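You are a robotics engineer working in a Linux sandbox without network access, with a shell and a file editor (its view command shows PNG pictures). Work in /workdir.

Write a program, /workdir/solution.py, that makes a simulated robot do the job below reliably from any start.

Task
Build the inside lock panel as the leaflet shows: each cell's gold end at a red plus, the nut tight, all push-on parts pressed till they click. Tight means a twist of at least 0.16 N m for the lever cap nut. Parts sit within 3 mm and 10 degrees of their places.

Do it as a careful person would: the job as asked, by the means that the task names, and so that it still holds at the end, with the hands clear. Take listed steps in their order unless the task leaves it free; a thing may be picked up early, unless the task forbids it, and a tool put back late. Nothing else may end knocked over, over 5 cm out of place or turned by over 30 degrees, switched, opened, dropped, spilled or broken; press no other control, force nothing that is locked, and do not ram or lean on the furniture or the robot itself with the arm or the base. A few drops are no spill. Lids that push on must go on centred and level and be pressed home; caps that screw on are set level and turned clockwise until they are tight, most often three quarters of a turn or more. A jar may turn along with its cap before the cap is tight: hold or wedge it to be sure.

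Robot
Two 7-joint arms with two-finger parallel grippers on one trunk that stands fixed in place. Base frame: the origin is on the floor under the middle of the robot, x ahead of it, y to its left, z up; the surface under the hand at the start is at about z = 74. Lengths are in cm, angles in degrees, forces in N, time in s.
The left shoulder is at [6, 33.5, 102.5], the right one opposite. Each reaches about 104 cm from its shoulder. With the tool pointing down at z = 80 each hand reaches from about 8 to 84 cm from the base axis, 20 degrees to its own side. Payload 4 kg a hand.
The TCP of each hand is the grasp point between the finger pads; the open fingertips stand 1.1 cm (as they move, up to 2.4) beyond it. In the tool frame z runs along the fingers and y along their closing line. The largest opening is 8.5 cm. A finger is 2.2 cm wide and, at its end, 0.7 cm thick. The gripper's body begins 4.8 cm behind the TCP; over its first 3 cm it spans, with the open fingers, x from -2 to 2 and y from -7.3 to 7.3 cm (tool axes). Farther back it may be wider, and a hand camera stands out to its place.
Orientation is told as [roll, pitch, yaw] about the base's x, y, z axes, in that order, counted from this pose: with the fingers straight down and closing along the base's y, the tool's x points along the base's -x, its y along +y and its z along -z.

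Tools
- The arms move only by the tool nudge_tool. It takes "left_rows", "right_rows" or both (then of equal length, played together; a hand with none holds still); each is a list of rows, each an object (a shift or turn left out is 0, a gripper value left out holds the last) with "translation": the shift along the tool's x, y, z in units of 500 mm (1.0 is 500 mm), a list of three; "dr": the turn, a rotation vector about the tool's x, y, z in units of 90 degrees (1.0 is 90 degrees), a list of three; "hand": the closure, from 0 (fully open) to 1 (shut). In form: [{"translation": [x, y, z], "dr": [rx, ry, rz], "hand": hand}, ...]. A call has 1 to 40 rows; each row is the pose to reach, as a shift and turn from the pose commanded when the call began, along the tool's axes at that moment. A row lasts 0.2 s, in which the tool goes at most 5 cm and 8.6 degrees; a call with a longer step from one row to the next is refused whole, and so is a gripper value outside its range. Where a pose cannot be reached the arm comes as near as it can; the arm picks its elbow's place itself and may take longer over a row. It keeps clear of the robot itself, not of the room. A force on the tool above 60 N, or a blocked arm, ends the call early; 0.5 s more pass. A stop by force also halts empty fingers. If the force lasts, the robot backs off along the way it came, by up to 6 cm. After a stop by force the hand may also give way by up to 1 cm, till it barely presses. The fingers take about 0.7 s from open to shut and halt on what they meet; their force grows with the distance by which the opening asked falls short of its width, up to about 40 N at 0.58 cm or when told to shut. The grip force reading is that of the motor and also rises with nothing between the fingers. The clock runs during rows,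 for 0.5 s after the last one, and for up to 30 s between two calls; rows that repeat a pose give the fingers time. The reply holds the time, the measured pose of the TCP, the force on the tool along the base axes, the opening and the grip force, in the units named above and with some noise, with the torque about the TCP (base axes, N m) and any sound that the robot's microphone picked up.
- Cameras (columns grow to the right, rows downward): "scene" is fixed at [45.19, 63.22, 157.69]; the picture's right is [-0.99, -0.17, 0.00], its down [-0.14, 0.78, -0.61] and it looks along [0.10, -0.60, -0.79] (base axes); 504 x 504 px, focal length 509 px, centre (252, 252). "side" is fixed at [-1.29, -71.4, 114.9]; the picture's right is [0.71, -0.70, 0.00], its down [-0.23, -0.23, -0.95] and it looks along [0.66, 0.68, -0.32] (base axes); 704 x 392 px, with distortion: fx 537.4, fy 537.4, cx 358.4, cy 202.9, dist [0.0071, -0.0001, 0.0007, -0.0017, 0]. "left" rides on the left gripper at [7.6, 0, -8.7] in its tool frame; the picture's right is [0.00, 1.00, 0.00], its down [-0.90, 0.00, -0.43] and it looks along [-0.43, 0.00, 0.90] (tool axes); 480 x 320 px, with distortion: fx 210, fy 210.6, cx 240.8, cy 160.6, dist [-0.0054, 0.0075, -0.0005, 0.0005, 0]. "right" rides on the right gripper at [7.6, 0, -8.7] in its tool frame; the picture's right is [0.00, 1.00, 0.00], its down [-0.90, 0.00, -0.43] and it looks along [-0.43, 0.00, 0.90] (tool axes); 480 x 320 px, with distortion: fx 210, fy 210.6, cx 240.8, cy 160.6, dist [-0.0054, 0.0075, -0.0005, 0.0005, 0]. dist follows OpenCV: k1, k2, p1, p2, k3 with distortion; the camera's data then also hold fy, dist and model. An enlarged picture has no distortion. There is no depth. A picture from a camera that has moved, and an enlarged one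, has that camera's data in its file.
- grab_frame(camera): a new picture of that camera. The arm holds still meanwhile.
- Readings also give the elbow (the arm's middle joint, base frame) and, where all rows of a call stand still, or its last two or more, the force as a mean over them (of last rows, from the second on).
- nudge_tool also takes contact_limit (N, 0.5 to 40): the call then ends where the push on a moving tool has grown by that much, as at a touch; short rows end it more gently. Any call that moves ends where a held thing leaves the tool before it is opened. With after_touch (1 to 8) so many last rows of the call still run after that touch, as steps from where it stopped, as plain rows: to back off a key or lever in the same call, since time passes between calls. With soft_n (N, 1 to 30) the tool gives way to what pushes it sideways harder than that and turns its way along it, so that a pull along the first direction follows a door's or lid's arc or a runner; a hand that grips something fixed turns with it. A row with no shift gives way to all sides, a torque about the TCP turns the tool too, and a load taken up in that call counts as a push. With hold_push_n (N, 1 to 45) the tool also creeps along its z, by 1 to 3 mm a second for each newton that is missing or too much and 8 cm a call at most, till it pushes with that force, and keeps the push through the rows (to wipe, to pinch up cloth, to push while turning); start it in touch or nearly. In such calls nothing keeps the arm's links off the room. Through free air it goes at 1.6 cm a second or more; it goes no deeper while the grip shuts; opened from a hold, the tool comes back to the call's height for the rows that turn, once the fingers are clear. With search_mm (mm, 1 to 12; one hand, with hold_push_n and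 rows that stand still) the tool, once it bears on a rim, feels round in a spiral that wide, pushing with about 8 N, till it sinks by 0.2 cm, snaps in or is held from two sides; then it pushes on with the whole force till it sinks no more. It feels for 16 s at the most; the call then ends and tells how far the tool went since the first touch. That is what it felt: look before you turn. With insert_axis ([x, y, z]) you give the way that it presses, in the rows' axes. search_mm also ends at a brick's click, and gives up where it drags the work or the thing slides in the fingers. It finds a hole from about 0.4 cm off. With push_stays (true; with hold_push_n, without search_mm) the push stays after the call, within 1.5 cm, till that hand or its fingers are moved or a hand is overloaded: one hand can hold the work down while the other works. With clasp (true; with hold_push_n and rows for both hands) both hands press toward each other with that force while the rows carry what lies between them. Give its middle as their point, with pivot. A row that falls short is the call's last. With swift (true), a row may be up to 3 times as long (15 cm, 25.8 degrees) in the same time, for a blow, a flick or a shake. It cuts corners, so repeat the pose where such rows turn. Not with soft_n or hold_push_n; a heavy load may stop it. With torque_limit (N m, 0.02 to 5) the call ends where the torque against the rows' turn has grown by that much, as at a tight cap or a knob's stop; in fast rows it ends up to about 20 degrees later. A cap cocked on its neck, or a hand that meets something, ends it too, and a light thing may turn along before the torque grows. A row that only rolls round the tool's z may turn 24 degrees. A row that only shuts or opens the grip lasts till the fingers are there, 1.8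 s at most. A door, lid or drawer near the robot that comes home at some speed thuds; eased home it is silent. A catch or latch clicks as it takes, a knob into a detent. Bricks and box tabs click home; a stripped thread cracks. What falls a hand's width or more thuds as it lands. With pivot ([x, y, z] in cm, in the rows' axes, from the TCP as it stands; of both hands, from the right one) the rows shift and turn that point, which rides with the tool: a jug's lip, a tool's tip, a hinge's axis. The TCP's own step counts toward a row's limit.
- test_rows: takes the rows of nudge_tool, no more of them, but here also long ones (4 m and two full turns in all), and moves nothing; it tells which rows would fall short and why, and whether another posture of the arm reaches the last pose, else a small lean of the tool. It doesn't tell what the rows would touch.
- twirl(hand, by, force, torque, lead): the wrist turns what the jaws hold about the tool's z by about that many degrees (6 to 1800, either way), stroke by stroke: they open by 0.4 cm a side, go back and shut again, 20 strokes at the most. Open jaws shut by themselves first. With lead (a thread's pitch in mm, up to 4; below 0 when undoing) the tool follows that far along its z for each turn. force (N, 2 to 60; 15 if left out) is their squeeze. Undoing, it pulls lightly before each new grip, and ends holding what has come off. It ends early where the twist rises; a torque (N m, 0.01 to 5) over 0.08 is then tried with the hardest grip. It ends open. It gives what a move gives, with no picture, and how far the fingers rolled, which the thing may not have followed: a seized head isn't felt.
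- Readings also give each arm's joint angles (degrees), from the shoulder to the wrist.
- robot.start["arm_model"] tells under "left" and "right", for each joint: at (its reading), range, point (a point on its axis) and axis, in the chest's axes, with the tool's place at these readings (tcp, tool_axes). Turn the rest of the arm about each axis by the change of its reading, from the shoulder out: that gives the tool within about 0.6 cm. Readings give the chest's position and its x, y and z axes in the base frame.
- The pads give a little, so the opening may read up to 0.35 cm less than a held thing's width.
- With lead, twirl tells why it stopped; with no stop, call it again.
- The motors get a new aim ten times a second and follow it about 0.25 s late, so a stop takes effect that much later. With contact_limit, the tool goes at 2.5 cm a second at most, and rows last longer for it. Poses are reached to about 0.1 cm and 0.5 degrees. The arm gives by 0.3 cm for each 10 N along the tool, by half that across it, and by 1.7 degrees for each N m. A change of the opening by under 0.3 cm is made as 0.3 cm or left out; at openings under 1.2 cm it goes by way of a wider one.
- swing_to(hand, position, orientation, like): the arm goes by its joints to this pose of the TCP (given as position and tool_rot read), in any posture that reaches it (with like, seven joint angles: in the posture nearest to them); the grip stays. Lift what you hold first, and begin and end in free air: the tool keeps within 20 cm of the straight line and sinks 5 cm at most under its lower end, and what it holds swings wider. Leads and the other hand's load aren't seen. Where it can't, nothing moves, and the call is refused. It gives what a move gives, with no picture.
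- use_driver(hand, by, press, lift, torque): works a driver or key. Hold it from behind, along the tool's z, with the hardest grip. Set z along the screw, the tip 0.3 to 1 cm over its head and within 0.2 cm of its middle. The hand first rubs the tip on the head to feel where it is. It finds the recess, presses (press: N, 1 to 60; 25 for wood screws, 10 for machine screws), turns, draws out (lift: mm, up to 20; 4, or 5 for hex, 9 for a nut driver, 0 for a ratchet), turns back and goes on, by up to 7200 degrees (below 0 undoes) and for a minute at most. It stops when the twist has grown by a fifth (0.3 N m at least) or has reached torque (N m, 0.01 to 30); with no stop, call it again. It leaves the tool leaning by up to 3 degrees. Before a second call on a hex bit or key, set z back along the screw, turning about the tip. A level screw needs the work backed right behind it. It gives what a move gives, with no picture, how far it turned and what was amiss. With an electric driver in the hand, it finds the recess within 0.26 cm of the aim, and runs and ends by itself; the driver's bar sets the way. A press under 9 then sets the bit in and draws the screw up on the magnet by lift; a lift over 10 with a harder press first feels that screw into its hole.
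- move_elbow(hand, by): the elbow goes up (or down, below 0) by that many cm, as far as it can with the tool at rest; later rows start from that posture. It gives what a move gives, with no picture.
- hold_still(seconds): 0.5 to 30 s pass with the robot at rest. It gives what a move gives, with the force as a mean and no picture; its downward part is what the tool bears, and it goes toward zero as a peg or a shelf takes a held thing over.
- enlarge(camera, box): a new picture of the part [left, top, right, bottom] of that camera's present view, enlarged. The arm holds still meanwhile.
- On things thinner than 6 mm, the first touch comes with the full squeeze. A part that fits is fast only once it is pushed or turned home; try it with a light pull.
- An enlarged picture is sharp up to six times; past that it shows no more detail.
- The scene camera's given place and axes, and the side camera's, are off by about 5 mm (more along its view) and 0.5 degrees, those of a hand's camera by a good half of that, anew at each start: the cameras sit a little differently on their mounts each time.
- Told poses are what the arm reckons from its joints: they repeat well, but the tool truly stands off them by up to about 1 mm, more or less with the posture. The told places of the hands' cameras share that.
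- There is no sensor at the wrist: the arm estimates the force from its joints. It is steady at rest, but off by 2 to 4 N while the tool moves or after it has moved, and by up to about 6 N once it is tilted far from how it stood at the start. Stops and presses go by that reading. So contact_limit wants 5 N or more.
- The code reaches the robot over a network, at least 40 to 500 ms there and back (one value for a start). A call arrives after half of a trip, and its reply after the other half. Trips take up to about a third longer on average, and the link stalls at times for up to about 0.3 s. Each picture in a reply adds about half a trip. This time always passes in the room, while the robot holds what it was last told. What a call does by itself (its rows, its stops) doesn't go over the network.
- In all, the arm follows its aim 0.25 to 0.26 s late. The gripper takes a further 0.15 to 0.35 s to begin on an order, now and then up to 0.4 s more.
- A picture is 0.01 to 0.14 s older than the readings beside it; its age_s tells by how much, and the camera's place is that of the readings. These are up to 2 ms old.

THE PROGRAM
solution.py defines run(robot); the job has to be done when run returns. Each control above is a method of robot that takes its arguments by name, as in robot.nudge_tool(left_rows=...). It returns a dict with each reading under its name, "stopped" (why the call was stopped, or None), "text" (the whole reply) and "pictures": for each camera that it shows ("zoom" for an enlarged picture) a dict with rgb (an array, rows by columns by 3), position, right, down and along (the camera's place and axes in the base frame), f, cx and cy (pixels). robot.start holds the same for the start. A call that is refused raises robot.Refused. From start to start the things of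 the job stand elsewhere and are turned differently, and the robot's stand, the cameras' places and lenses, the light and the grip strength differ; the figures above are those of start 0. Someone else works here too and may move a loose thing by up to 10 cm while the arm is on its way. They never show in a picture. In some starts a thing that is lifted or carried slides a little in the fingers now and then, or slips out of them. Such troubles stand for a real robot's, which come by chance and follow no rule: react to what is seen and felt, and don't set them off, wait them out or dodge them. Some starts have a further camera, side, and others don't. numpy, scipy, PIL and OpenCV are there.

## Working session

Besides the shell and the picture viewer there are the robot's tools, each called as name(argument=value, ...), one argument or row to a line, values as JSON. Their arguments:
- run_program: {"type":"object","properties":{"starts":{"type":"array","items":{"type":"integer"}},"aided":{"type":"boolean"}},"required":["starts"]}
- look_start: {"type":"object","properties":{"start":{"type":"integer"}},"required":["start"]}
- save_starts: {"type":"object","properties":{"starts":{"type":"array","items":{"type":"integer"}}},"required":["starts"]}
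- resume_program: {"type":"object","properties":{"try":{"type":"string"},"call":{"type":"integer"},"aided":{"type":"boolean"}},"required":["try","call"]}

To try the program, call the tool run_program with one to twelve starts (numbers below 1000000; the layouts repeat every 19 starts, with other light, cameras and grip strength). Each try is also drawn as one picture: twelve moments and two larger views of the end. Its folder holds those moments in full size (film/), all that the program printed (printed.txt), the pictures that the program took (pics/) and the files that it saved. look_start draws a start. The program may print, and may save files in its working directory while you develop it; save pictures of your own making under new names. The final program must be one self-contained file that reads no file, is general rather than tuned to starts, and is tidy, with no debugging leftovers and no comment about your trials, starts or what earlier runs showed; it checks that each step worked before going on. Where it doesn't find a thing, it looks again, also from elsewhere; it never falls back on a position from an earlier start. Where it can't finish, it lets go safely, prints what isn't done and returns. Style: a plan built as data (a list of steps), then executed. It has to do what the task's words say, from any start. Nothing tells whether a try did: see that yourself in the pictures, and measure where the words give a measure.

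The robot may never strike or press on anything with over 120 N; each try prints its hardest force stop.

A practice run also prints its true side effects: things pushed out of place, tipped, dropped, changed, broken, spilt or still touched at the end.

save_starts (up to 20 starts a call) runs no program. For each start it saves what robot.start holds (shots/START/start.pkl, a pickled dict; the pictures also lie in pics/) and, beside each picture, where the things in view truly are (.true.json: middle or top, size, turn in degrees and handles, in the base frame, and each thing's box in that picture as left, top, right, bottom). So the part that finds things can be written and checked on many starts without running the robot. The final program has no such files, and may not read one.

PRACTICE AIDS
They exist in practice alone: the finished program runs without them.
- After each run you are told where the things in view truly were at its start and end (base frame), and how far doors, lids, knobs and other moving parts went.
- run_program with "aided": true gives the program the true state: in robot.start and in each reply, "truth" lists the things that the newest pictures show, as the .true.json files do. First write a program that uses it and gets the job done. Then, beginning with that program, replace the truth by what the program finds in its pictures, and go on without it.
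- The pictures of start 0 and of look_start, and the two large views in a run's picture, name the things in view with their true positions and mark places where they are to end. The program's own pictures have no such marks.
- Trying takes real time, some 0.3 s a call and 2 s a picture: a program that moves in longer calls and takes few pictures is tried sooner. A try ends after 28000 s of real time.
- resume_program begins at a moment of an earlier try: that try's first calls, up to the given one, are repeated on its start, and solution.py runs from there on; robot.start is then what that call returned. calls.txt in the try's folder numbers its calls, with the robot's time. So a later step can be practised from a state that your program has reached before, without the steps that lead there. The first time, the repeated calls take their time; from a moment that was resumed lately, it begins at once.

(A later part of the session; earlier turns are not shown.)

```bash
cd /workdir && cat src/e_chart.py src/f_route.py
```

```text
# ---------------------------------------------------------------- the table from above

# Log ratios (red to green, blue to green) of each colour, once the table's own colour is divided out.
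HUES = {"green": (-0.7, -0.7), "orange": (0.7, -1.05), "gold": (0.5, -0.95), "brown": (0.65, -0.5),
        "red": (1.2, -0.25), "blue": (-0.35, 0.5)}


def table_colour(rgb):
    """The colour of the light blue table top in a picture."""
    pixels = rgb[::4, ::4].reshape(-1, 3) + 1.0
    red, green, blue = np.log(pixels).T
    plain = (green > np.log(50)) & (blue - green < 0.4) & (blue - green > -0.1) & (green - red < 0.55)
    if plain.sum() < 50:
        return np.median(pixels, axis=0)
    blueness = (blue - red)[plain]
    return np.median(pixels[plain][blueness > np.percentile(blueness, 88) - 0.12], axis=0)


def likeness(colour, relative):
    """How far colours relative to the table's are the named one, from 0 to 1; "other" is all that is not table."""
    red, green, blue = np.moveaxis(np.log((relative + 0.04) / 1.04), -1, 0)
    if colour == "dark":
        return np.clip((-0.15 - blue) / 0.5, 0, 1)
    if colour == "table":
        return 1 - likeness("other", relative)
    if colour == "other":
        off = np.maximum(np.hypot(red - green, blue - green) / 0.2, np.maximum(red / 0.45, -green / 1.1))
        return np.clip(3 * off - 1.3, 0, 1)
    a, b = np.array(HUES[colour]) / np.dot(HUES[colour], HUES[colour])
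    along, across = a * (red - green) + b * (blue - green), a * (blue - green) - b * (red - green)
    return np.clip((along - 1.5 * np.abs(across) - 0.2) / 0.3, 0, 1)


def colours_agree(kind, T, view):
    """The least share of any colour's probes that show it."""
    shares = [1.0]
    for colour, points in kind.probes.items():
        points = apply(T, points)
        points = points[view.shows(points)]
        if len(points):
            seen = view.colours(view.project(points)[None]) / table_colour(view.rgb)
            shares.append(likeness(colour, seen).mean())
    return min(shares)


def measure(kind, T, view, span=0.8):
    """The pose of a thing that lies near T, and how well the picture confirms it."""
    middle = apply(T, kind.shape.middle)
    yaws = np.arange(-4, 5) * 10 / kind.shape.size if kind.period else [0]
    T = search(kind.shape, [about(middle, turn(Z, yaw)) @ T for yaw in yaws], view, span)[0]
    T = refine(kind.shape, T, [view], (0.3, 0.3, 0, 0, 0, 4 if kind.period else 0))
    return T, agreement(kind.shape, T, [view]) * (colours_agree(kind, T, view) > 0.3)


def recognise(kind, view, spot):
    """The best pose for a thing of this kind near a spot on the table, and how well the picture confirms it."""
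    guesses = search(kind.shape, [shift(*spot) @ T for T in kind.ways_to_lie()], view, 2.0)
    return max((measure(kind, T, view) for T in guesses[:6]), key=lambda result: result[1])


def triangulate(kind, T, views):
    """From two views, the pose of a thing that may lie on or against another, and how well they confirm it."""
    middle = apply(T, kind.shape.middle)
    options = []
    for guess in (T, about(middle, turn(Z, 180)) @ T):
        seeds = [measure(kind, guess, view)[0] for view in views]
        if colours_agree(kind, seeds[0], views[0]) > 0.3:
            spin = 4 if kind.period else 0
            level = refine(kind.shape, seeds[0], views, (0.3, 0.3, 0, 0, 0, spin), seeds=seeds)
            frame = shift(*middle) @ turn(Z, heading(guess[:3, 0]))
            free = refine(kind.shape, seeds[0], views, (0.5, 0.5, 0.6, 0, 8 * (kind is CELL), spin), frame, seeds)
            lifted = apply(free, kind.shape.middle)[2] - middle[2] > 0.17
            options.append(free if lifted and agreement(kind.shape, free, views) > kind.sure else level)
    T = max(options or [T], key=lambda P: (confirmed(kind.shape, P, views) - 0.5).sum())
    return T, min(measure(kind, T, view)[1] for view in views)


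def disc(radius):
    return cv2.getStructuringElement(cv2.MORPH_ELLIPSE, (2 * round(radius) + 1,) * 2)


class Chart:
    """A plan view round a frame on the table, in colours relative to the table's own."""

    def __init__(self, frame, half_size, scale):
        self.frame, self.scale = frame, scale
        self.half = np.array(half_size) * scale
        self.x, self.y = np.meshgrid(np.arange(-self.half[0], self.half[0] + 1) / scale,
                                     np.arange(self.half[1], -self.half[1] - 1, -1) / scale)
        self.colour = np.ones(self.x.shape + (3,), np.float32)
        self.slant = np.full(self.x.shape, np.inf)

    def view(self):
        x, y, z = self.frame[:3, :3].T
        return View(dict(position=self.frame[:3, 3] + 1000 * z, right=x, down=-y, along=-z, f=1000 * self.scale,
                         cx=self.half[0] + 0.5, cy=self.half[1] + 0.5, rgb=160 * np.minimum(self.colour, 2)), np.eye(4))

    def pixels(self, points):
        return self.half + apply(inverse(self.frame), points)[..., :2] * (self.scale, -self.scale)

    def at(self, values, points):
        col, row = np.clip(np.round(self.pixels(points)).astype(int), 0, 2 * self.half).T
        return values[row, col]

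    def near(self, point, radius):
        x, y, _ = apply(inverse(self.frame), point)
        return np.hypot(self.x - x, self.y - y) < radius

    def footprint(self, shape, T, margin):
        mask = np.zeros(self.x.shape, np.uint8)
        for solid in shape.solids or shape.marks:
            cv2.fillConvexPoly(mask, cv2.convexHull(np.round(self.pixels(apply(T, solid))).astype(np.int32)), 1)
        return cv2.dilate(mask, disc(margin * self.scale)) > 0

    def add(self, view, fresh=False):
        """Draw in what this view shows more from above than earlier ones; a fresh one prevails anyhow."""
        points = apply(self.frame, np.stack([self.x, self.y, np.full_like(self.x, 0.7)], -1))
        slant = np.linalg.norm((points - view.eye)[..., :2], axis=-1) / (view.eye[2] - points[..., 2])
        use = (slant < np.maximum(self.slant, 0.6 * fresh)) & (slant < 1.3)
        use[use] = view.shows(points[use])
        colours = view.colours(view.project(points)) / table_colour(view.rgb)
        bare = (use & (likeness("other", colours) < 1)).astype(np.float32)[..., None]
        shade, share = (cv2.blur(v, (8 * self.scale + 1,) * 2) + 0.03 for v in (colours * bare, bare.repeat(3, 2)))
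        self.colour[use], self.slant[use] = (colours * share / shade)[use], slant[use]

    def candidates(self, kind, allowed):
        """Poses in which a thing of this kind may lie, with their scores, best first."""
        view = self.view()
        edges = [cv2.GaussianBlur(m, (0, 0), 0.8) for m in edge_maps(view, 1)]
        clues = {colour: cv2.blur(likeness(colour, self.colour).astype(np.float32), (3, 3)) for colour in kind.probes}
        poses = [self.frame @ T for T in kind.ways_to_lie()]
        best, which = np.zeros(self.x.shape, np.float32), np.zeros(self.x.shape, int)
        for i, T in enumerate(poses):
            _, uv, normals = edges_of(kind.shape, T, view)
            score = slid_sum([edges[b] for b in direction_bins(normals)], uv, self.half) / len(uv)
            for colour, points in kind.probes.items():
                score *= 0.1 + slid_sum([clues[colour]] * len(points), view.project(apply(T, points)), self.half) / len(points)
            which[score > best] = i
            best = np.maximum(best, score)
        best *= allowed
        found = []
        while len(found) < 6 and best.max() > 0:
            spot = np.unravel_index(best.argmax(), best.shape)
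            T = shift(*self.frame[:3, :3] @ (self.x[spot], self.y[spot], 0.0)) @ poses[which[spot]]
            found.append((float(best[spot]), T))
            best[self.near(T[:3, 3], 1.3)] = 0
        return found


class Table(Chart):
    """The chart round the panel, and how high things stand on it."""

    def __init__(self, panel):
        super().__init__(shift(*panel[:3, 3]), (32, 66), 8)
        self.level = panel[2, 3]
        self.fixed = np.zeros(self.x.shape, np.float32)
        for low, high in PANEL_BLOCKS:
            self.fixed[self.footprint(Shape([lattice(low, high, 50)]), panel, 0)] = high[2]
        self.open = self.fixed == 0
        self.raise_walls(0.0)

    def raise_walls(self, tall):
        self.heights = np.maximum(self.fixed, tall)
        self.headroom = cv2.dilate(np.maximum(self.heights, LOOSE_HEIGHT), disc(2 * self.scale)) + 1.5

    def things(self):
        return likeness("other", self.colour) > 0.5

    def find_borders(self):
        """Tell the wide stretches that are not table: the floor in front, and the tall things at the back."""
        things = (self.things() & (self.fixed == 0)).astype(np.uint8)
        wide = cv2.morphologyEx(cv2.morphologyEx(things, cv2.MORPH_CLOSE, disc(3)), cv2.MORPH_OPEN, disc(4.5 * self.scale))
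        self.open = (wide == 0) & (self.fixed == 0) & (np.abs(self.y) < 63) & (self.x < 28)
        wide |= cv2.dilate(wide, disc(2 * self.scale)) & things
        back = cv2.dilate(wide * ((self.x > 12) & (np.abs(self.y) < 62)) | (self.x > 28), disc(0.6 * self.scale))
        self.raise_walls(np.minimum(3.0 * cv2.distanceTransform(back, cv2.DIST_L2, 5) / self.scale, 27))

    def erase(self, kind, T):
        self.colour[self.footprint(kind.shape, T, 0.5)] = 1.0

    def clears(self, points, poses):
        """Whether these points of a hand pass well over everything in each of the poses."""
        points = np.vstack([apply(T, points) for T in poses])
        return bool(np.all(points[:, 2] - self.level > self.at(self.headroom, points)))

    def room(self, bare):
        return cv2.distanceTransform(bare.astype(np.uint8), cv2.DIST_L2, 5) / self.scale

    def free_spots(self, radius):
        """A few places near the panel with this much bare table round them."""
        room = self.room(self.open & ~self.things())
        worth = np.where(room > radius, 4 * np.minimum(room, radius + 5) - np.hypot(self.x + 8, self.y), -np.inf)
        spots = []
        while len(spots) < 7 and worth.max() > -np.inf:
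            spot = np.unravel_index(worth.argmax(), worth.shape)
            spots.append(self.frame @ shift(self.x[spot], self.y[spot]))
            worth[self.near(spots[-1][:3, 3], 9)] = -np.inf
        return spots


# ---------------------------------------------------------------- choosing holds

STOP_COST = 2.0


@dataclass(eq=False)
class Hold:
    """A way to hold a part: the tool's pose in the part's frame, the width between the fingers, and whether it fits so."""
    tool: np.ndarray
    width: float
    fits: bool

    def __post_init__(self):
        self.tool = self.tool @ DOWN @ shift(z=-tip_length(self.width))
        self.opening = min(self.width + 1.1, FULL_OPENING)
        self.points = np.vstack([hand_points(self.opening), lattice((-1.1, 0, 0), (1.1, 0, tip_length(self.width)), 3)])


@dataclass(eq=False)
class Load:
    """A part in a hand, with its pose in the tool frame."""
    kind: Kind
    hold: Hold
    pose: np.ndarray


def holds_of(kind):
    width, tips, across = kind.grip
    holds = [Hold(shift(z=tips) @ turn(Z, across + flip), width, True) for flip in (0, 180)]
    tilts = (0, 15, -15) + (35, -35, 55, -55) * (len(kind.rests) > 1)
    for rest, sides in kind.rests:
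        for (across, width), flip, tilt in itertools.product(sides, (0, 180), tilts):
            tips = 0.2 + 1.1 * abs(math.sin(math.radians(tilt)))
            holds.append(Hold(inverse(rest) @ shift(z=tips) @ turn(Z, across + flip) @ turn(Y, tilt), width, False))
    return holds


class Route:
    """Chooses the arm and the hold for a part, and where to set it down if no hold takes it straight to its seat."""

    def __init__(self, table, arms, kind, T):
        self.table, self.kind, self.start = table, kind, T
        self.options = list(itertools.product(arms, holds_of(kind)))
        others = table.things() & table.open & ~table.footprint(kind.shape, T, 0.45)
        self.crowding = np.clip(1 - table.room(~others) / 0.8, 0, 1)

    @staticmethod
    def reach_cost(arm, T):
        tilt = angle(T[:3, 2], -Z)
        ease = min(arm.ease(T), arm.ease(shift(z=8) @ T)) if tilt < 62 else 0
        return 2 * (1 - ease) ** 2 + tilt / 50 + abs(arm.posture(T)[1][6]) / 600 if ease > 0 else np.inf

    def cost(self, arm, hold, T):
        cost = self.reach_cost(arm, T @ hold.tool)
        if cost == np.inf:
            return cost
        points = apply(T @ hold.tool, hold.points)
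        height = points[:, 2] - self.table.level
        depth = (self.table.at(self.table.heights, points) - height).max()
        if height.min() < -0.05 or depth > 1.5:
            return np.inf
        crowding = self.table.at(self.crowding, points[height < LOOSE_HEIGHT])
        return cost + 10 * max(depth, 0) + 3 * crowding.max(initial=0) + 0.02 * crowding.sum()

    def costs(self, T):
        """For each option, its least cost with the part lying at T, and the twin of T that has it."""
        twins = self.kind.twins(T)
        table = np.array([[self.cost(arm, hold, P) for P in twins] for arm, hold in self.options])
        return table.min(1), [twins[i] for i in table.argmin(1)]

    def first_leg(self, seat, failed):
        """The arm, the hold, the part's pose for that hold, and where to set it down (None for the seat)."""
        here, twins = self.costs(self.start)
        here += [1.5 * sum(arm is a and distance(T @ hold.tool @ CAMERA, P @ CAMERA) < 3 for a, P in failed)
                 for (arm, hold), T in zip(self.options, twins)]
        final = np.array([self.reach_cost(arm, seat @ hold.tool) if hold.fits else np.inf for arm, hold in self.options])
        value, targets = final, [None] * len(final)
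        if (here + final).min() > here.min() + STOP_COST:
            spots = self.table.free_spots(self.kind.shape.size / 2 + 2)
            stops = [self.costs(spot @ T) for spot in spots for T in self.kind.ways_to_lie(30)]
            there = np.array([costs for costs, _ in stops]).reshape(-1, len(final))
            for _ in range(3 * bool(stops)):
                via = there + (there + value).min(1, keepdims=True) + STOP_COST
                value = np.minimum(final, via.min(0))
                targets = [None if final[i] <= value[i] else stops[k][1][i] for i, k in enumerate(via.argmin(0))]
        best = int((here + value).argmin())
        if here[best] + value[best] == np.inf:
            raise Trouble(f"no hand can take the {self.kind.name} where it lies")
        return *self.options[best], twins[best], targets[best]
```

```bash
cd /workdir && cat src/g_work.py src/h_plan.py
```

```text
# ---------------------------------------------------------------- moving about and finding things

class Bench:
    """The arms, and what they have seen of the table."""

    def __init__(self, robot):
        self.link = Link(robot)
        self.arms = [Arm(self.link, "right"), Arm(self.link, "left")]
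        self.panel = self.shell = shift(54, 0, TABLE_HEIGHT)
        self.table = Table(self.panel)
        self.polarity = []

    def travel(self, arm, goal):
        """Go to the goal by the lowest way that clears everything, with the other arm out of the way."""
        for other in self.arms:
            if other is not arm and distance(other.pose, other.rest) > 2:
                self.cross(other, other.rest)
        self.cross(arm, goal)

    def cross(self, arm, goal):
        points = hand_points(arm.opening)
        if arm.load:
            points = np.vstack([points, apply(arm.load.pose, lattice(*arm.load.kind.shape.box, 2) * (1, 1, 1))])
        for height in self.table.level + np.arange(6, 40, 2):
            start, end = arm.raised(arm.pose, height), arm.raised(goal, height)
            if self.table.clears(points, arm.arc(start, end)):
                break
        stopped = distance(arm.pose, start) > 0.1 and arm.move(start, 2.5)
        stopped = stopped or arm.swing(end)
        stopped = stopped or distance(end, goal) > 0.1 and arm.move(goal, 2.0, contact_limit=12)
        if stopped:
            raise Trouble(f"the {arm.name} hand was stopped on its way: {stopped}")

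    def nearer_arm(self, point):
        return self.arms[bool(point[1] > self.panel[1, 3])]

    def hover(self, arm, target, span, yaws=None, lean=(0.0, 0.0, 0.0)):
        """Bring the arm's camera `span` from the target; False if no pose for that is free and within reach."""
        if yaws is None:
            now = heading((arm.pose @ DOWN)[:3, 0])
            yaws = sorted(range(0, 360, 30), key=lambda yaw: abs(wrap(yaw - now)))
        for T in arm.viewpoints(target, span, yaws, lean):
            if self.table.clears(hand_points(arm.opening), [T]):
                self.travel(arm, T)
                return True
        return False

    def read_polarity(self, panel, view):
        """On which side of each slot its red plus is."""
        chart = Chart(panel @ shift(y=np.mean(SLOTS), z=SIGN_Z - 0.7), (3, 5), 12)
        chart.add(view)
        _, _, sizes, middles = cv2.connectedComponentsWithStats((likeness("red", chart.colour) > 0.5).astype(np.uint8))
        signs = [(row, col) for (col, row), size in zip(middles[1:], sizes[1:, 4]) if size > 0.2 * chart.scale ** 2]
        return [1 if col > chart.half[0] else -1 for _, col in sorted(signs, reverse=True)]

    def find_panel(self):
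        """Find the board, and by the plus signs which end has the cell bay."""
        chart = Chart(self.panel, (32, 40), 4)
        for arm in self.arms:
            for y in (-18, 2):
                if self.hover(arm, apply(self.panel, (0, arm.side * y, 0)), 44, [arm.side * 90]):
                    chart.add(arm.picture([30, 0, 450, 280]))
            for _, board in chart.candidates(BOARD, chart.slant < np.inf)[:1]:
                for panel in sorted(BOARD.twins(board), key=lambda T: -T[1, 1]):
                    self.table = Table(panel)
                    bay = apply(panel, (0, BAY, 3))
                    if self.hover(arm, bay, 24, [arm.side * yaw for yaw in (90, 75, 105)]):
                        self.polarity = self.read_polarity(panel, arm.look(bay, 7))
                        if len(self.polarity) == len(SLOTS):
                            self.panel = panel
                            return
        raise Trouble("the panel was not found")

    def calibrate(self, arm):
        """Look at the panel from several sides; gives its pose as this arm has it, and sets the camera's mount."""
        shape, views = panel_shape(self.polarity), []
        for y, yaw, lean in ((-9, 90, 0), (9, 90, 22), (9, 180, 0), (-9, 180, -22), (-9, 270, 0), (9, 270, 22)):
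            target = apply(self.panel, (0, y, 3))
            yaws = [arm.side * (yaw + k) for k in (0, -15, 15)]
            if self.hover(arm, target, 24, yaws, np.cross(Z, arm.outward(target)) * lean * arm.side):
                views.append(arm.look(apply(self.panel, rectangle(4, 7, 3, y=y)), 0.2))
        while len(views) >= 3:
            panel, mount = calibrate(shape, self.panel, views)
            shares = [agreement(shape, view.pose @ inverse(view.told @ mount) @ panel, [view]) for view in views]
            if min(shares) > 0.25:
                arm.mount = mount
                return panel
            views.pop(int(np.argmin(shares)))
        raise Trouble(f"the {arm.name} camera did not see the panel well enough")

    def survey(self, arm):
        """Chart this arm's half of the table."""
        for x, y in ((-11, 50), (-11, 30), (-11, 10), (11, 10), (11, 30), (11, 50)):
            if self.hover(arm, apply(self.table.frame, (x, arm.side * y, 0)), 38, [arm.side * 90]):
                self.table.add(arm.picture([100, 0, 380, 187]), fresh=True)

    def prepare(self):
        right, left = self.arms
        for arm in self.arms:
            arm.move(arm.raised(arm.pose, TABLE_HEIGHT + 30))
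        self.find_panel()
        self.panel = self.shell = self.calibrate(right)
        self.table = Table(self.panel)
        self.survey(right)
        left.offset = (self.panel - self.calibrate(left))[:3, 3]
        self.survey(left)
        self.table.find_borders()

    def look_round(self, point):
        """Chart anew what lies round this point."""
        spot = np.array([point[0], point[1], self.table.level])
        for arm in sorted(self.arms, key=lambda arm: arm is not self.nearer_arm(spot)):
            if self.hover(arm, spot, 34):
                self.table.add(arm.look(spot, 16), fresh=True)
                return

    def examine(self, kind, spot):
        """The pose of a part of this kind at the spot, from two close views, or None."""
        arm = self.nearer_arm(spot)
        if not self.hover(arm, spot, 24):
            return None
        margin = kind.shape.size / 2 + 3.5
        first = arm.look(spot, margin)
        self.table.add(first, fresh=True)
        T, share = recognise(kind, first, spot)
        if share < kind.sure:
            return None
        across = turn(Z, heading(T[:3, 0]) + 90)[:3, 0]
        asides = [shift(*step) @ arm.pose for step in (9 * across, -9 * across, 8 * X, -8 * X, 8 * Y, -8 * Y)]
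        aside = next((P for P in asides if arm.ease(P) > 0 and self.table.clears(hand_points(arm.opening), [P])), None)
        if aside is None or arm.move(aside):
            return T
        T, share = triangulate(kind, T, [first, arm.look(apply(T, kind.shape.middle), margin)])
        return T if share > 0.8 * kind.sure else None

    def find(self, kind):
        """The pose of a loose part of this kind."""
        for search_ in range(3):
            allowed = self.table.open.copy()
            for _ in range(4):
                for _, T in self.table.candidates(kind, allowed)[:1]:
                    spot = np.array([*apply(T, kind.shape.middle)[:2], self.table.level])
                    T = self.examine(kind, spot)
                    if T is not None:
                        return T
                    allowed &= ~self.table.near(spot, 1.5)
                    self.look_round(spot)
            for arm in self.arms * (search_ < 2):
                self.survey(arm)
        raise Trouble(f"the {kind.name} was not found")


# ---------------------------------------------------------------- handling parts

NUT_TORQUE = 0.3


class Builder(Bench):
    def __init__(self, robot):
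        super().__init__(robot)
        self.fitted, self.busy = [], None

    def confirm(self, arm, kind, T):
        """The pose of the part under the hand, which must still be there."""
        T, share = measure(kind, T, arm.look(apply(T, kind.shape.corners), 1.2))
        if share < 0.75 * kind.sure:
            raise Trouble(f"the {kind.name} is not where it was seen")
        return T

    def pick(self, arm, hold, kind, T):
        arm.grip(hold.opening)
        self.travel(arm, shift(z=7) @ T @ hold.tool)
        T = self.confirm(arm, kind, T)
        arm.settle(shift(z=LOOSE_HEIGHT) @ T @ hold.tool)
        arm.move(T @ hold.tool, 0.4, contact_limit=7)
        T = self.confirm(arm, kind, T)
        if distance(arm.pose, T @ hold.tool) > 0.35:
            raise Trouble(f"the fingers did not get round the {kind.name}")
        arm.grip(0)
        if abs(arm.opening - hold.width) > 0.25:
            raise Trouble(f"the fingers did not close on the {kind.name}")
        seen, meant = inverse(arm.pose) @ T, inverse(hold.tool)
        x, _, z = apply(seen, kind.shape.middle) - apply(meant, kind.shape.middle)
        arm.load = Load(kind, hold, shift(x, 0, z) @ meant)
        self.table.erase(kind, T)
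        arm.move(shift(z=3) @ arm.pose, 1.0)
        self.inspect(arm)

    def inspect(self, arm):
        """Measure how the part sits in the fingers."""
        load = arm.load
        kind, T = load.kind, arm.pose @ load.pose
        if abs(arm.opening - load.hold.width) > 0.3:
            raise Trouble(f"the {kind.name} has slipped from the fingers")
        view = arm.look(apply(T, kind.shape.corners), 0.8)
        pads = arm.pose @ shift(z=tip_length(arm.opening) - 0.4)
        seeds = search(kind.shape, [T], view, 0.5, pads[:3, :2].T)
        T = refine(kind.shape, T, [view], (0.3, 0.3, 0.05, 0.5, 2, 3 if kind.period else 0), pads, seeds)
        if agreement(kind.shape, T, [view]) < 0.7 * kind.sure:
            raise Trouble(f"the {kind.name} has shifted in the fingers")
        load.pose = inverse(arm.pose) @ T

    def release(self, arm, room):
        arm.grip(arm.load.hold.width + room)
        arm.load = None

    def set_down(self, arm, T):
        """Put the part down in this pose on the table; gives the pose that it is left in."""
        self.travel(arm, shift(z=3) @ T @ inverse(arm.load.pose))
        self.inspect(arm)
        goal = T @ inverse(arm.load.pose)
        arm.settle(shift(z=0.8) @ goal)
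        arm.move(shift(z=-0.05) @ goal, 0.12, contact_limit=6)
        self.release(arm, 1.1)
        arm.move(shift(z=5) @ arm.pose, 1.0)
        return T

    def align(self, arm, step):
        """Measure the shell by the marks round a seat, as it has some play on its board."""
        marks = panel_shape(self.polarity).marks + [BAY_LEDGE]
        marks += [apply(done.seat, mark) for done in self.fitted for mark in done.kind.shape.marks]
        x, y, _ = step.seat[:3, 3]
        view = arm.look(apply(self.shell, rectangle(3, 9.5, 3.5, x, y)), 0.3)
        view.blockers += [(self.shell @ done.seat, *done.kind.shape.box) for done in self.fitted]
        view.blockers.append((arm.pose @ arm.load.pose, *np.add(step.kind.shape.box, [[-0.1], [0.1]])))
        self.shell = refine(Shape(marks=marks), self.shell, [view], (0.1, 0.1, 0, 0, 0, 0.15), self.shell @ shift(x, y))

    def insert(self, arm, step):
        """Lower the part onto its seat; gives the seat's pose."""
        seat = self.panel @ step.seat
        self.travel(arm, shift(z=step.clear + 2.5) @ seat @ inverse(arm.load.pose))
        for attempt in range(3):
            self.inspect(arm)
            self.align(arm, step)
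            seat = self.shell @ step.seat
            goal = seat @ inverse(arm.load.pose)
            arm.move(shift(z=step.clear) @ goal, 0.8, contact_limit=8)
            if arm.pose[2, 3] - goal[2, 3] < step.clear + 0.3:
                arm.settle(shift(z=step.clear) @ goal)
                arm.move(shift(z=step.rides - 0.1) @ goal, 0.15, contact_limit=6)
            if arm.pose[2, 3] - goal[2, 3] > step.rides + 0.25:
                arm.push(10, search_mm=3)
            if arm.pose[2, 3] - goal[2, 3] < step.rides + 0.25:
                return seat
            arm.move(shift(z=step.clear + 2.5) @ goal, 0.8)
        raise Trouble(f"the {step.kind.name} does not go onto its seat")

    def touch(self, arm, step, seat):
        """Set the shut fingertips on the part; gives the pose that they have when it is home."""
        top = apply(seat, (0, 0, step.kind.shape.box[1][2]))
        home = tool_pose(top + tip_length(0) * Z, heading((arm.pose @ DOWN)[:3, 0]))
        arm.move(shift(z=step.rides + 1.2) @ home, 0.8)
        arm.grip(0)
        arm.settle(shift(z=step.rides + 0.8) @ home)
        arm.move(shift(z=-0.4) @ home, 0.15, contact_limit=6)
        return home

    def press(self, arm, step, seat):
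        """Press the part home with the fingertips."""
        home = self.touch(arm, step, seat)
        for force in (20, 32, 45):
            arm.push(force)
            height = arm.pose[2, 3] - home[2, 3]
            if self.link.clicked or (step.finish == "push" and force > 20 and height < 0.1):
                break
        arm.move(shift(z=4) @ arm.pose, 1.0)
        if abs(height) > 0.25 or (step.finish == "click" and not self.link.clicked):
            raise Trouble(f"the {step.kind.name} did not go home")

    def screw(self, arm, step, seat):
        """Turn the nut on till a second try at the full twist hardly moves it, and feel that it is down."""
        arm.push(5)
        arm.load, tight = None, False
        for _ in range(7):
            reply = self.link.call("twirl", hand=arm.name, by=900, force=20, lead=1.0, torque=NUT_TORQUE)
            tight = "torque asked" in (reply["stopped"] or "") and abs(reply["fingers rolled"]) < 25
            if tight:
                break
            tips = arm.pose[2, 3] - tip_length(NUT.grip[0]) - seat[2, 3]
            arm.move(shift(z=0.55 - tips) @ arm.pose, 0.2, contact_limit=8)
        home = self.touch(arm, step, seat)
        height = arm.pose[2, 3] - home[2, 3]
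        arm.move(shift(z=4) @ arm.pose, 1.0)
        if not tight or abs(height) > 0.3:
            raise Trouble("the nut did not come tight")

    def fetch(self, step, failed):
        """Get the part into a hand that can fit it; gives that arm."""
        kind = step.kind
        T = self.find(kind)
        for _ in range(5):
            arm, hold, T, stop = Route(self.table, self.arms, kind, T).first_leg(self.panel @ step.seat, failed)
            self.busy = arm
            failed.append((arm, T @ hold.tool))
            self.pick(arm, hold, kind, T)
            failed.pop()
            if stop is None:
                return arm
            T = self.set_down(arm, stop)
        raise Trouble(f"no way was found to take the {kind.name} to its seat")

    def finish(self, arm, step, seat):
        if step.finish == "screw":
            return self.screw(arm, step, seat)
        if step.finish != "push":
            arm.push(12 if step.finish == "click" else 8)
        self.release(arm, step.room)
        if step.finish == "lay":
            arm.move(shift(z=5) @ arm.pose, 1.0)
        else:
            self.press(arm, step, seat)

    def recover(self):
        """Put down what is still held, get clear, and look at the place where things went wrong."""
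        arm = self.busy
        if arm is None:
            return
        if arm.load and arm.opening > 0.3:
            load = arm.load
            rests = [spot @ T for spot in self.table.free_spots(load.kind.shape.size / 2 + 3)
                     for T in load.kind.ways_to_lie(30)]
            goal = min((T @ load.hold.tool for T in rests), key=lambda T: Route.reach_cost(arm, T))
            self.travel(arm, shift(z=4) @ goal)
            arm.move(goal, 0.2, contact_limit=6)
        arm.load = None
        arm.grip(min(arm.opening + 1.0, FULL_OPENING))
        place = arm.pose[:3, 3]
        arm.move(arm.raised(arm.pose, place[2] + 5), 1.0)
        self.look_round(place)

    def fit(self, step):
        failed = []
        for _ in range(5):
            self.busy = None
            try:
                arm = self.fetch(step, failed)
                self.link.clicked = False
                self.finish(arm, step, self.insert(arm, step))
                self.fitted.append(step)
                return
            except Trouble as trouble:
                print(trouble)
                if self.busy is None:
                    raise
                self.recover()
        raise Trouble(f"the {step.kind.name} could not be fitted")

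    def withdraw(self):
        for arm in self.arms:
            self.cross(arm, arm.rest)


# ---------------------------------------------------------------- the plan

@dataclass(eq=False)
class Step:
    """Fitting one part.

    seat: where it ends, in the panel's frame.
    clear: the height over the seat down to which it touches nothing.
    rides: the height over the seat at which it first comes to rest.
    finish: "lay" it on, "push" it home, press it till it gives a "click", or "screw" it tight.
    room: by how much the fingers may open there.
    """
    kind: Kind
    seat: np.ndarray
    clear: float
    rides: float
    finish: str
    room: float = 1.0


def make_plan(polarity):
    """The leaflet's steps in their order."""
    cells = [Step(CELL, shift(0, y, 2.58) @ turn(Z, 90 - 90 * side), 1.7, 0.95, "push", 0.4) for y, side in zip(SLOTS, polarity)]
    return [
        Step(MODULE, shift(0, SOCKET, 1.33), 1.5, 0.5, "click", 0.6),
        *cells,
        Step(COVER, shift(0, BAY, 3.2), 1.3, 0.15, "click"),
        Step(LARGE_RING, shift(0, SPINDLE, 3.5), 1.6, 0.0, "lay"),
        Step(MEDIUM_RING, shift(0, BLADE, 3.5), 1.8, 0.0, "lay"),
        Step(SMALL_RING, shift(0, PIN, 3.5), 1.8, 0.0, "lay"),
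        Step(LENS, shift(0, LAMP, 3.5), 1.1, 0.1, "click"),
        Step(BUTTON, shift(0, PIN, 4.3), 1.2, 0.1, "click"),
        Step(TURN_PIECE, shift(0, BLADE, 4.3), 1.2, 0.15, "click"),
        Step(LEVER, shift(0, SPINDLE, 4.3), 4.2, 0.05, "lay"),
        Step(NUT, shift(0, SPINDLE, 6.7), 1.9, 0.62, "screw"),
    ]


def run(robot):
    builder = Builder(robot)
    builder.prepare()
    for step in make_plan(builder.polarity):
        builder.fit(step)
    builder.withdraw()
```

```bash
cd /workdir && ls runs | tail -12; grep -n -A60 "FIND lever cap nut" runs/019_start7/log.txt | head -120 | cut -c1-330
```

```text
018_start0
018_start1
018_start2
018_start4
019_start10
019_start11
019_start3
019_start5
019_start6
019_start7
019_start8
019_start9
334: 1271.1   FIND lever cap nut #693
335- 1275.3       recognise lever cap nut #696 [ 2.24 24.02 -0.01 -0.03 -0.01 -0.03] 0.75
336- 1277.5       triangulate [ 2.23 24.05 -0.01 -0.03 -0.01 -0.03] 0.62
337- 1277.5   route left w 2.6 fits True tilt 0 cost 0.07 stop None cpu 0.1
338- 1277.5   PICK #698
339- 1287.0       confirm #701 [0.03 0.15 0.  ] 0.8
340- 1293.7     #705 nudge l {'contact_limit': 7} tip [ 2.25 24.23  0.4 ] F [-2.0, -0.9, 1.1] w 3.68 
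341- 1293.7       confirm #706 [-0.07  0.03  0.  ] 0.82
342- 1297.6       inspect #709 [-0.03 -0.18  0.    0.1  -0.11  0.  ] free [-0.03  0.01 -0.18] ag 0.86 y -0.18
343- 1297.6   picked w 2.6
344- 1297.6   INSERT #709
345- 1301.7       inspect #712 [-0.06  0.01  0.01  0.03 -0.26  0.  ] free [-0.25  0.23 -2.03] ag 0.86 y -0.16
346- 1301.7       align #713 [ 0.07 -0.13  0.08] n 101 ag 0.94
347- 1304.7     #714 nudge l {'contact_limit': 8} tip [-0.09  0.99  9.01] F [-1.8, -0.9, 0.5] w 2.6 
348- 1311.1     #718 nudge l {'contact_limit': 6} tip [-0.06  0.87  7.76] F [-1.3, -0.9, 2.1] w 2.55 
349- 1311.1   SCREW #718
350- 1313.1     #719 nudge l {'hold_push_n': 5} tip [-0.05  0.96  7.66] F [-1.8, -0.4, 4.6] w 2.55 
351- 1348.8     #720 twirl l {'by': 900, 'force': 20, 'lead': 1.0, 'torque': 0.3} tip [-0.14  0.63  8.09] F [-2.7, -0.7, 1.9] w 1.4 ['fingers rolled: 310.0', 'strokes: 3', 'stopped: the grip shut on nothing']
352- 1350.7     #721 nudge l {'contact_limit': 8} tip [-0.03  0.5   7.95] F [-2.9, -0.4, 2.9] w 1.4 ['stopped in row 6 (left hand)']
353- 1372.8     #722 twirl l {'by': 900, 'force': 20, 'lead': 1.0, 'torque': 0.3} tip [-0.49  0.93  8.07] F [-2.7, 0.4, 0.6] w 0.0 ['fingers rolled: 180.0', 'strokes: 2', 'stopped: the grip shut on nothing']
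354- 1375.5     #723 nudge l {'contact_limit': 8} tip [-0.64  0.87  7.15] F [-4.5, -2.7, 0.8] w 0.0 
355- 1377.8     #724 twirl l {'by': 900, 'force': 20, 'lead': 1.0, 'torque': 0.3} tip [-0.55  0.97  7.32] F [-3.6, -1.8, 0.6] w 0.0 ['fingers rolled: 0.0', 'strokes: 0', 'stopped: the jaws are shut, and hold nothing']
356- 1379.0     #725 nudge l {'contact_limit': 8} tip [-0.55  0.97  7.31] F [-3.9, -1.0, 2.5] w 0.0 
357- 1381.3     #726 twirl l {'by': 900, 'force': 20, 'lead': 1.0, 'torque': 0.3} tip [-0.55  0.98  7.32] F [-3.4, -1.2, 0.3] w 0.0 ['fingers rolled: 0.0', 'strokes: 0', 'stopped: the jaws are shut, and hold nothing']
358- 1382.5     #727 nudge l {'contact_limit': 8} tip [-0.55  0.97  7.31] F [-3.7, -0.8, 2.4] w 0.0 
359- 1384.9     #728 twirl l {'by': 900, 'force': 20, 'lead': 1.0, 'torque': 0.3} tip [-0.63  0.95  7.32] F [-2.7, -1.2, 0.2] w 0.0 ['fingers rolled: 0.0', 'strokes: 0', 'stopped: the jaws are shut, and hold nothing']
360- 1386.8     #729 nudge l {'contact_limit': 8} tip [-0.61  0.89  7.19] F [-2.5, -2.0, 1.5] w 0.0 
361- 1389.1     #730 twirl l {'by': 900, 'force': 20, 'lead': 1.0, 'torque': 0.3} tip [-0.62  0.89  7.19] F [-2.5, -1.7, 0.5] w 0.0 ['fingers rolled: 0.0', 'strokes: 0', 'stopped: the jaws are shut, and hold nothing']
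362- 1390.3     #731 nudge l {'contact_limit': 8} tip [-0.62  0.89  7.19] F [-2.1, -1.6, 0.3] w 0.0 
363- 1392.6     #732 twirl l {'by': 900, 'force': 20, 'lead': 1.0, 'torque': 0.3} tip [-0.62  0.88  7.19] F [-2.2, -1.6, 0.2] w 0.0 ['fingers rolled: 0.0', 'strokes: 0', 'stopped: the jaws are shut, and hold nothing']
364- 1393.8     #733 nudge l {'contact_limit': 8} tip [-0.62  0.88  7.19] F [-2.1, -1.6, 0.2] w 0.0 
365- 1403.9     #739 nudge l {'contact_limit': 6} tip [0.05 1.03 7.55] F [-1.6, -0.5, 0.2] w 0.0 
366- 1405.7   screw TROUBLE the nut did not come tight
367- 1405.7   RECOVER #740
368: 1410.6   FIND lever cap nut #744
369- 1414.1       recognise lever cap nut #746 [-9.55  1.32 -0.   -0.03 -0.01 -0.03] 0.09
370- 1419.4       recognise lever cap nut #750 [-10.21   2.08  -0.    -0.03  -0.01  -0.03] 0.13
371- 1433.3       recognise lever cap nut #755 [-13.87 -24.14   0.01  -0.03  -0.01  -0.03] 0.35
372- 1441.5       recognise lever cap nut #759 [-28.53 -21.54   0.01  -0.03  -0.01  -0.03] 0.0
373- 1492.1       recognise lever cap nut #788 [-9.37  2.39 -0.   -0.03 -0.01 -0.03] 0.24
374- 1497.4       recognise lever cap nut #792 [-9.28  2.38 -0.   -0.03 -0.01 -0.03] 0.15
375- 1508.4       recognise lever cap nut #797 [ -8.75 -40.81   0.02  -0.03  -0.01  -0.03] 0.28
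376- 1514.1       recognise lever cap nut #801 [-13.89 -24.12   0.01  -0.03  -0.01  -0.03] 0.33
377- 1565.1       recognise lever cap nut #830 [-9.4   2.12 -0.   -0.03 -0.01 -0.03] 0.21
378- 1570.4       recognise lever cap nut #834 [-9.28  2.44 -0.   -0.03 -0.01 -0.03] 0.13
379- 1580.4       recognise lever cap nut #839 [ -8.89 -40.97   0.02  -0.03  -0.01  -0.03] 0.34
380- 1586.0       recognise lever cap nut #843 [-13.86 -24.3    0.01  -0.03  -0.01  -0.03] 0.32
381- 1588.6   find TROUBLE the lever cap nut was not found
382- 1588.6 fit TROUBLE the lever cap nut was not found
383- 1588.6 Traceback (most recent call last):
384-  File "solution.py", line 1382, in run
385-    try: _run(robot)
386-         ~~~~^^^^^^^
387-  File "solution.py", line 1302, in run
388-    builder.fit(step)
389-    ~~~~~~~~~~~^^^^^^
390-  File "solution.py", line 1343, in g
391-    try: r=f(self,*a,**k)
392-           ~^^^^^^^^^^^^^
393-  File "solution.py", line 1243, in fit
394-    arm = self.fetch(step, failed)
395-  File "solution.py", line 1197, in fetch
396-    T = self.find(kind)
397-  File "solution.py", line 1343, in g
398-    try: r=f(self,*a,**k)
399-           ~^^^^^^^^^^^^^
400-  File "solution.py", line 1057, in find
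401-    raise Trouble(f"the {kind.name} was not found")
402-<run_path>.Trouble: the lever cap nut was not found
403-
404- 1588.6 cpu 62.066783357
```

```bash
cd /workdir && for s in 3 5 8 10 11; do echo == $s; grep -A24 "SCREW" runs/019_start$s/log.txt | head -24 | cut -c1-300; done
```

```text
== 3
 1052.5   SCREW #613
 1054.3     #614 nudge l {'hold_push_n': 5} tip [0.06 1.03 7.6 ] F [-3.2, 2.3, 4.6] w 2.52 
 1116.7     #615 twirl l {'by': 900, 'force': 20, 'lead': 1.0, 'torque': 0.3} tip [0.12 1.05 7.5 ] F [1.6, 1.1, -1.1] w 3.84 ['fingers rolled: 840.0', 'strokes: 6']
 1117.7     #616 nudge l {'contact_limit': 8} tip [0.11 1.04 7.38] F [1.8, 1.3, -0.7] w 3.84 
 1177.4     #617 twirl l {'by': 900, 'force': 20, 'lead': 1.0, 'torque': 0.3} tip [-0.02  1.02  7.18] F [0.4, 0.7, 1.9] w 3.84 ['fingers rolled: 720.0', 'strokes: 5']
 1178.5     #618 nudge l {'contact_limit': 8} tip [-0.06  1.03  7.4 ] F [0.8, 0.3, 1.0] w 3.84 
 1244.2     #619 twirl l {'by': 900, 'force': 20, 'lead': 1.0, 'torque': 0.3} tip [0.05 1.09 7.24] F [-0.4, 0.3, 0.8] w 3.81 ['fingers rolled: 605.0', 'strokes: 6', 'stopped: the twist at the wrist rose to the torque asked for']
 1245.2     #620 nudge l {'contact_limit': 8} tip [0.05 1.08 7.34] F [0.1, 0.5, 0.1] w 3.81 
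 1257.5     #621 twirl l {'by': 900, 'force': 20, 'lead': 1.0, 'torque': 0.3} tip [0.03 1.09 7.35] F [0.1, -0.4, 0.7] w 3.81 ['fingers rolled: 1.0', 'strokes: 2', 'stopped: the twist at the wrist rose to the torque asked for']
 1267.3     #627 nudge l {'contact_limit': 6} tip [0.11 1.06 8.08] F [-0.9, 0.9, 1.7] w 0.0 ['stopped in row 13 (left hand)']
 1269.0 DONE lever cap nut
 1275.4 cpu 35.759771713
== 5
 1259.7   SCREW #653
 1261.7     #654 nudge l {'hold_push_n': 5} tip [0.08 1.01 7.83] F [-2.8, 0.6, 6.1] w 2.59 
 1324.5     #655 twirl l {'by': 900, 'force': 20, 'lead': 1.0, 'torque': 0.3} tip [0.03 1.21 7.74] F [-0.3, 0.6, -0.7] w 3.84 ['fingers rolled: 840.0', 'strokes: 6']
 1326.0     #656 nudge l {'contact_limit': 8} tip [-0.08  1.22  7.36] F [-0.5, 0.2, -0.2] w 3.81 
 1386.1     #657 twirl l {'by': 900, 'force': 20, 'lead': 1.0, 'torque': 0.3} tip [-0.04  1.26  7.27] F [0.0, -0.7, 1.6] w 3.84 ['fingers rolled: 720.0', 'strokes: 5']
 1387.4     #658 nudge l {'contact_limit': 8} tip [-0.05  1.27  7.39] F [0.2, -1.0, -1.2] w 3.84 
 1452.9     #659 twirl l {'by': 900, 'force': 20, 'lead': 1.0, 'torque': 0.3} tip [0.1  1.27 7.29] F [0.7, -0.3, -0.7] w 3.84 ['fingers rolled: 605.0', 'strokes: 6', 'stopped: the twist at the wrist rose to the torque asked for']
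 1454.2     #660 nudge l {'contact_limit': 8} tip [0.09 1.27 7.42] F [1.0, -0.6, -0.2] w 3.84 
 1466.6     #661 twirl l {'by': 900, 'force': 20, 'lead': 1.0, 'torque': 0.3} tip [0.08 1.23 7.41] F [0.9, 0.8, -0.9] w 3.81 ['fingers rolled: 2.0', 'strokes: 2', 'stopped: the twist at the wrist rose to the torque asked for']
 1477.9     #667 nudge l {'contact_limit': 6} tip [0.17 1.1  8.07] F [0.6, 0.1, 0.2] w 0.0 ['stopped in row 14 (left hand)']
 1479.7 DONE lever cap nut
 1486.4 cpu 44.832908761
== 8
 1087.8   SCREW #602
 1089.8     #603 nudge l {'hold_push_n': 5} tip [-0.05  0.89  7.63] F [1.8, 0.6, 4.9] w 2.53 
 1152.1     #604 twirl l {'by': 900, 'force': 20, 'lead': 1.0, 'torque': 0.3} tip [0.   0.97 7.54] F [-0.2, -0.4, -2.6] w 3.84 ['fingers rolled: 860.0', 'strokes: 6']
 1153.2     #605 nudge l {'contact_limit': 8} tip [0.   0.98 7.31] F [-0.6, -1.2, -1.1] w 3.8 
 1212.9     #606 twirl l {'by': 900, 'force': 20, 'lead': 1.0, 'torque': 0.3} tip [0.04 0.95 7.1 ] F [0.6, 0.4, -1.6] w 3.8 ['fingers rolled: 720.0', 'strokes: 5']
 1214.2     #607 nudge l {'contact_limit': 8} tip [0.04 0.96 7.36] F [1.4, 0.9, -2.6] w 3.8 
 1278.3     #608 twirl l {'by': 900, 'force': 20, 'lead': 1.0, 'torque': 0.3} tip [0.11 0.95 7.2 ] F [2.7, -0.6, -1.4] w 3.8 ['fingers rolled: 579.0', 'strokes: 6', 'stopped: the twist at the wrist rose to the torque asked for']
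 1279.4     #609 nudge l {'contact_limit': 8} tip [0.11 0.94 7.41] F [2.1, -1.1, -3.2] w 3.8 
 1292.0     #610 twirl l {'by': 900, 'force': 20, 'lead': 1.0, 'torque': 0.3} tip [0.1  0.94 7.43] F [1.7, -1.8, -2.5] w 3.84 ['fingers rolled: 2.0', 'strokes: 2', 'stopped: the twist at the wrist rose to the torque asked for']
 1302.3     #616 nudge l {'contact_limit': 6} tip [-0.04  1.11  8.01] F [0.6, -0.8, 6.0] w 0.0 
 1304.0 DONE lever cap nut
 1311.2 cpu 41.272626723
== 10
 1218.2   SCREW #670
 1220.1     #671 nudge r {'hold_push_n': 5} tip [0.09 1.25 7.59] F [-1.5, -0.4, 6.0] w 2.6 
 1284.5     #672 twirl r {'by': 900, 'force': 20, 'lead': 1.0, 'torque': 0.3} tip [0.03 1.17 7.58] F [0.8, -1.1, 1.9] w 3.88 ['fingers rolled: 900.0', 'strokes: 6']
 1285.9     #673 nudge r {'contact_limit': 8} tip [0.01 1.18 7.39] F [1.1, -1.8, 0.9] w 3.88 
 1348.5     #674 twirl r {'by': 900, 'force': 20, 'lead': 1.0, 'torque': 0.3} tip [0.   1.22 7.41] F [0.8, 0.2, 1.8] w 3.88 ['fingers rolled: 800.0', 'strokes: 5']
 1349.6     #675 nudge r {'contact_limit': 8} tip [0.01 1.22 7.3 ] F [0.7, -0.4, 2.4] w 3.88 
 1402.9     #676 twirl r {'by': 900, 'force': 20, 'lead': 1.0, 'torque': 0.3} tip [0.09 1.14 7.26] F [-0.1, -0.4, 2.6] w 3.93 ['fingers rolled: 475.0', 'strokes: 5', 'stopped: the twist at the wrist rose to the torque asked for']
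 1404.0     #677 nudge r {'contact_limit': 8} tip [0.04 1.12 7.4 ] F [0.4, -0.8, 2.5] w 3.93 
 1416.5     #678 twirl r {'by': 900, 'force': 20, 'lead': 1.0, 'torque': 0.3} tip [0.05 1.14 7.4 ] F [2.5, -0.3, 1.3] w 3.84 ['fingers rolled: 1.0', 'strokes: 2', 'stopped: the twist at the wrist rose to the torque asked for']
 1425.4     #683 nudge r {'contact_limit': 6} tip [0.06 1.21 8.19] F [0.5, -0.9, 2.2] w 0.0 ['stopped in row 13 (right hand)']
 1427.1 DONE lever cap nut
 1438.1 cpu 44.415466194
== 11
 1014.9   SCREW #584
 1016.9     #585 nudge l {'hold_push_n': 5} tip [-0.1   0.91  7.73] F [-1.4, -1.5, 5.1] w 2.56 
 1052.0     #586 twirl l {'by': 900, 'force': 20, 'lead': 1.0, 'torque': 0.3} tip [-0.21  0.96  7.41] F [-0.1, 0.1, 3.6] w 0.0 ['fingers rolled: 300.0', 'strokes: 3', 'stopped: the grip shut on nothing']
 1053.2     #587 nudge l {'contact_limit': 8} tip [-0.21  0.96  7.41] F [-0.9, 0.6, 5.8] w 0.0 
 1055.4     #588 twirl l {'by': 900, 'force': 20, 'lead': 1.0, 'torque': 0.3} tip [-0.22  0.97  7.41] F [-0.3, 0.3, 3.1] w 0.0 ['fingers rolled: 0.0', 'strokes: 0', 'stopped: the jaws are shut, and hold nothing']
 1056.5     #589 nudge l {'contact_limit': 8} tip [-0.22  0.97  7.41] F [-1.0, 0.8, 5.2] w 0.0 
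 1058.8     #590 twirl l {'by': 900, 'force': 20, 'lead': 1.0, 'torque': 0.3} tip [-0.24  1.01  7.41] F [0.0, -0.2, 3.3] w 0.0 ['fingers rolled: 0.0', 'strokes: 0', 'stopped: the jaws are shut, and hold nothing']
 1059.9     #591 nudge l {'contact_limit': 8} tip [-0.24  1.01  7.4 ] F [-0.8, 0.7, 5.4] w 0.0 
 1062.3     #592 twirl l {'by': 900, 'force': 20, 'lead': 1.0, 'torque': 0.3} tip [-0.29  1.05  7.41] F [0.3, 0.4, 3.1] w 0.0 ['fingers rolled: 0.0', 'strokes: 0', 'stopped: the jaws are shut, and hold nothing']
 1063.4     #593 nudge l {'contact_limit': 8} tip [-0.3   1.05  7.4 ] F [-0.5, 0.9, 5.5] w 0.0 
 1065.7     #594 twirl l {'by': 900, 'force': 20, 'lead': 1.0, 'torque': 0.3} tip [-0.3   1.05  7.41] F [0.1, 0.4, 2.7] w 0.0 ['fingers rolled: 0.0', 'strokes: 0', 'stopped: the jaws are shut, and hold nothing']
 1066.8     #595 nudge l {'contact_limit': 8} tip [-0.3   1.05  7.4 ] F [-0.7, 0.8, 5.0] w 0.0 
 1069.0     #596 twirl l {'by': 900, 'force': 20, 'lead': 1.0, 'torque': 0.3} tip [-0.35  1.1   7.4 ] F [0.2, 0.1, 2.4] w 0.0 ['fingers rolled: 0.0', 'strokes: 0', 'stopped: the jaws are shut, and hold nothing']
 1070.2     #597 nudge l {'contact_limit': 8} tip [-0.35  1.1   7.4 ] F [-0.8, 0.7, 5.0] w 0.0 
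 1072.5     #598 twirl l {'by': 900, 'force': 20, 'lead': 1.0, 'torque': 0.3} tip [-0.35  1.1   7.4 ] F [0.0, 0.2, 2.6] w 0.0 ['fingers rolled: 0.0', 'strokes: 0', 'stopped: the jaws are shut, and hold nothing']
 1073.6     #599 nudge l {'contact_limit': 8} tip [-0.35  1.1   7.4 ] F [-0.7, 0.6, 4.7] w 0.0 
 1083.5     #605 nudge l {'contact_limit': 6} tip [0.01 1.14 7.58] F [-1.2, -0.2, 1.8] w 0.0 
 1085.2   screw TROUBLE the nut did not come tight
 1085.2   RECOVER #606
 1090.0   FIND lever cap nut #610
 1096.1       recognise lever cap nut #612 [-25.65  26.45  -0.01  -0.03   0.    -0.19] 0.0
 1101.9       recognise lever cap nut #616 [-9.74  1.89 -0.   -0.03  0.   -0.19] 0.2
 1106.6       recognise lever cap nut #620 [-10.39   1.87  -0.    -0.03   0.    -0.19] 0.17
 1118.8       recognise lever cap nut #625 [ -9.27 -40.28   0.02  -0.03   0.    -0.19] 0.23
```

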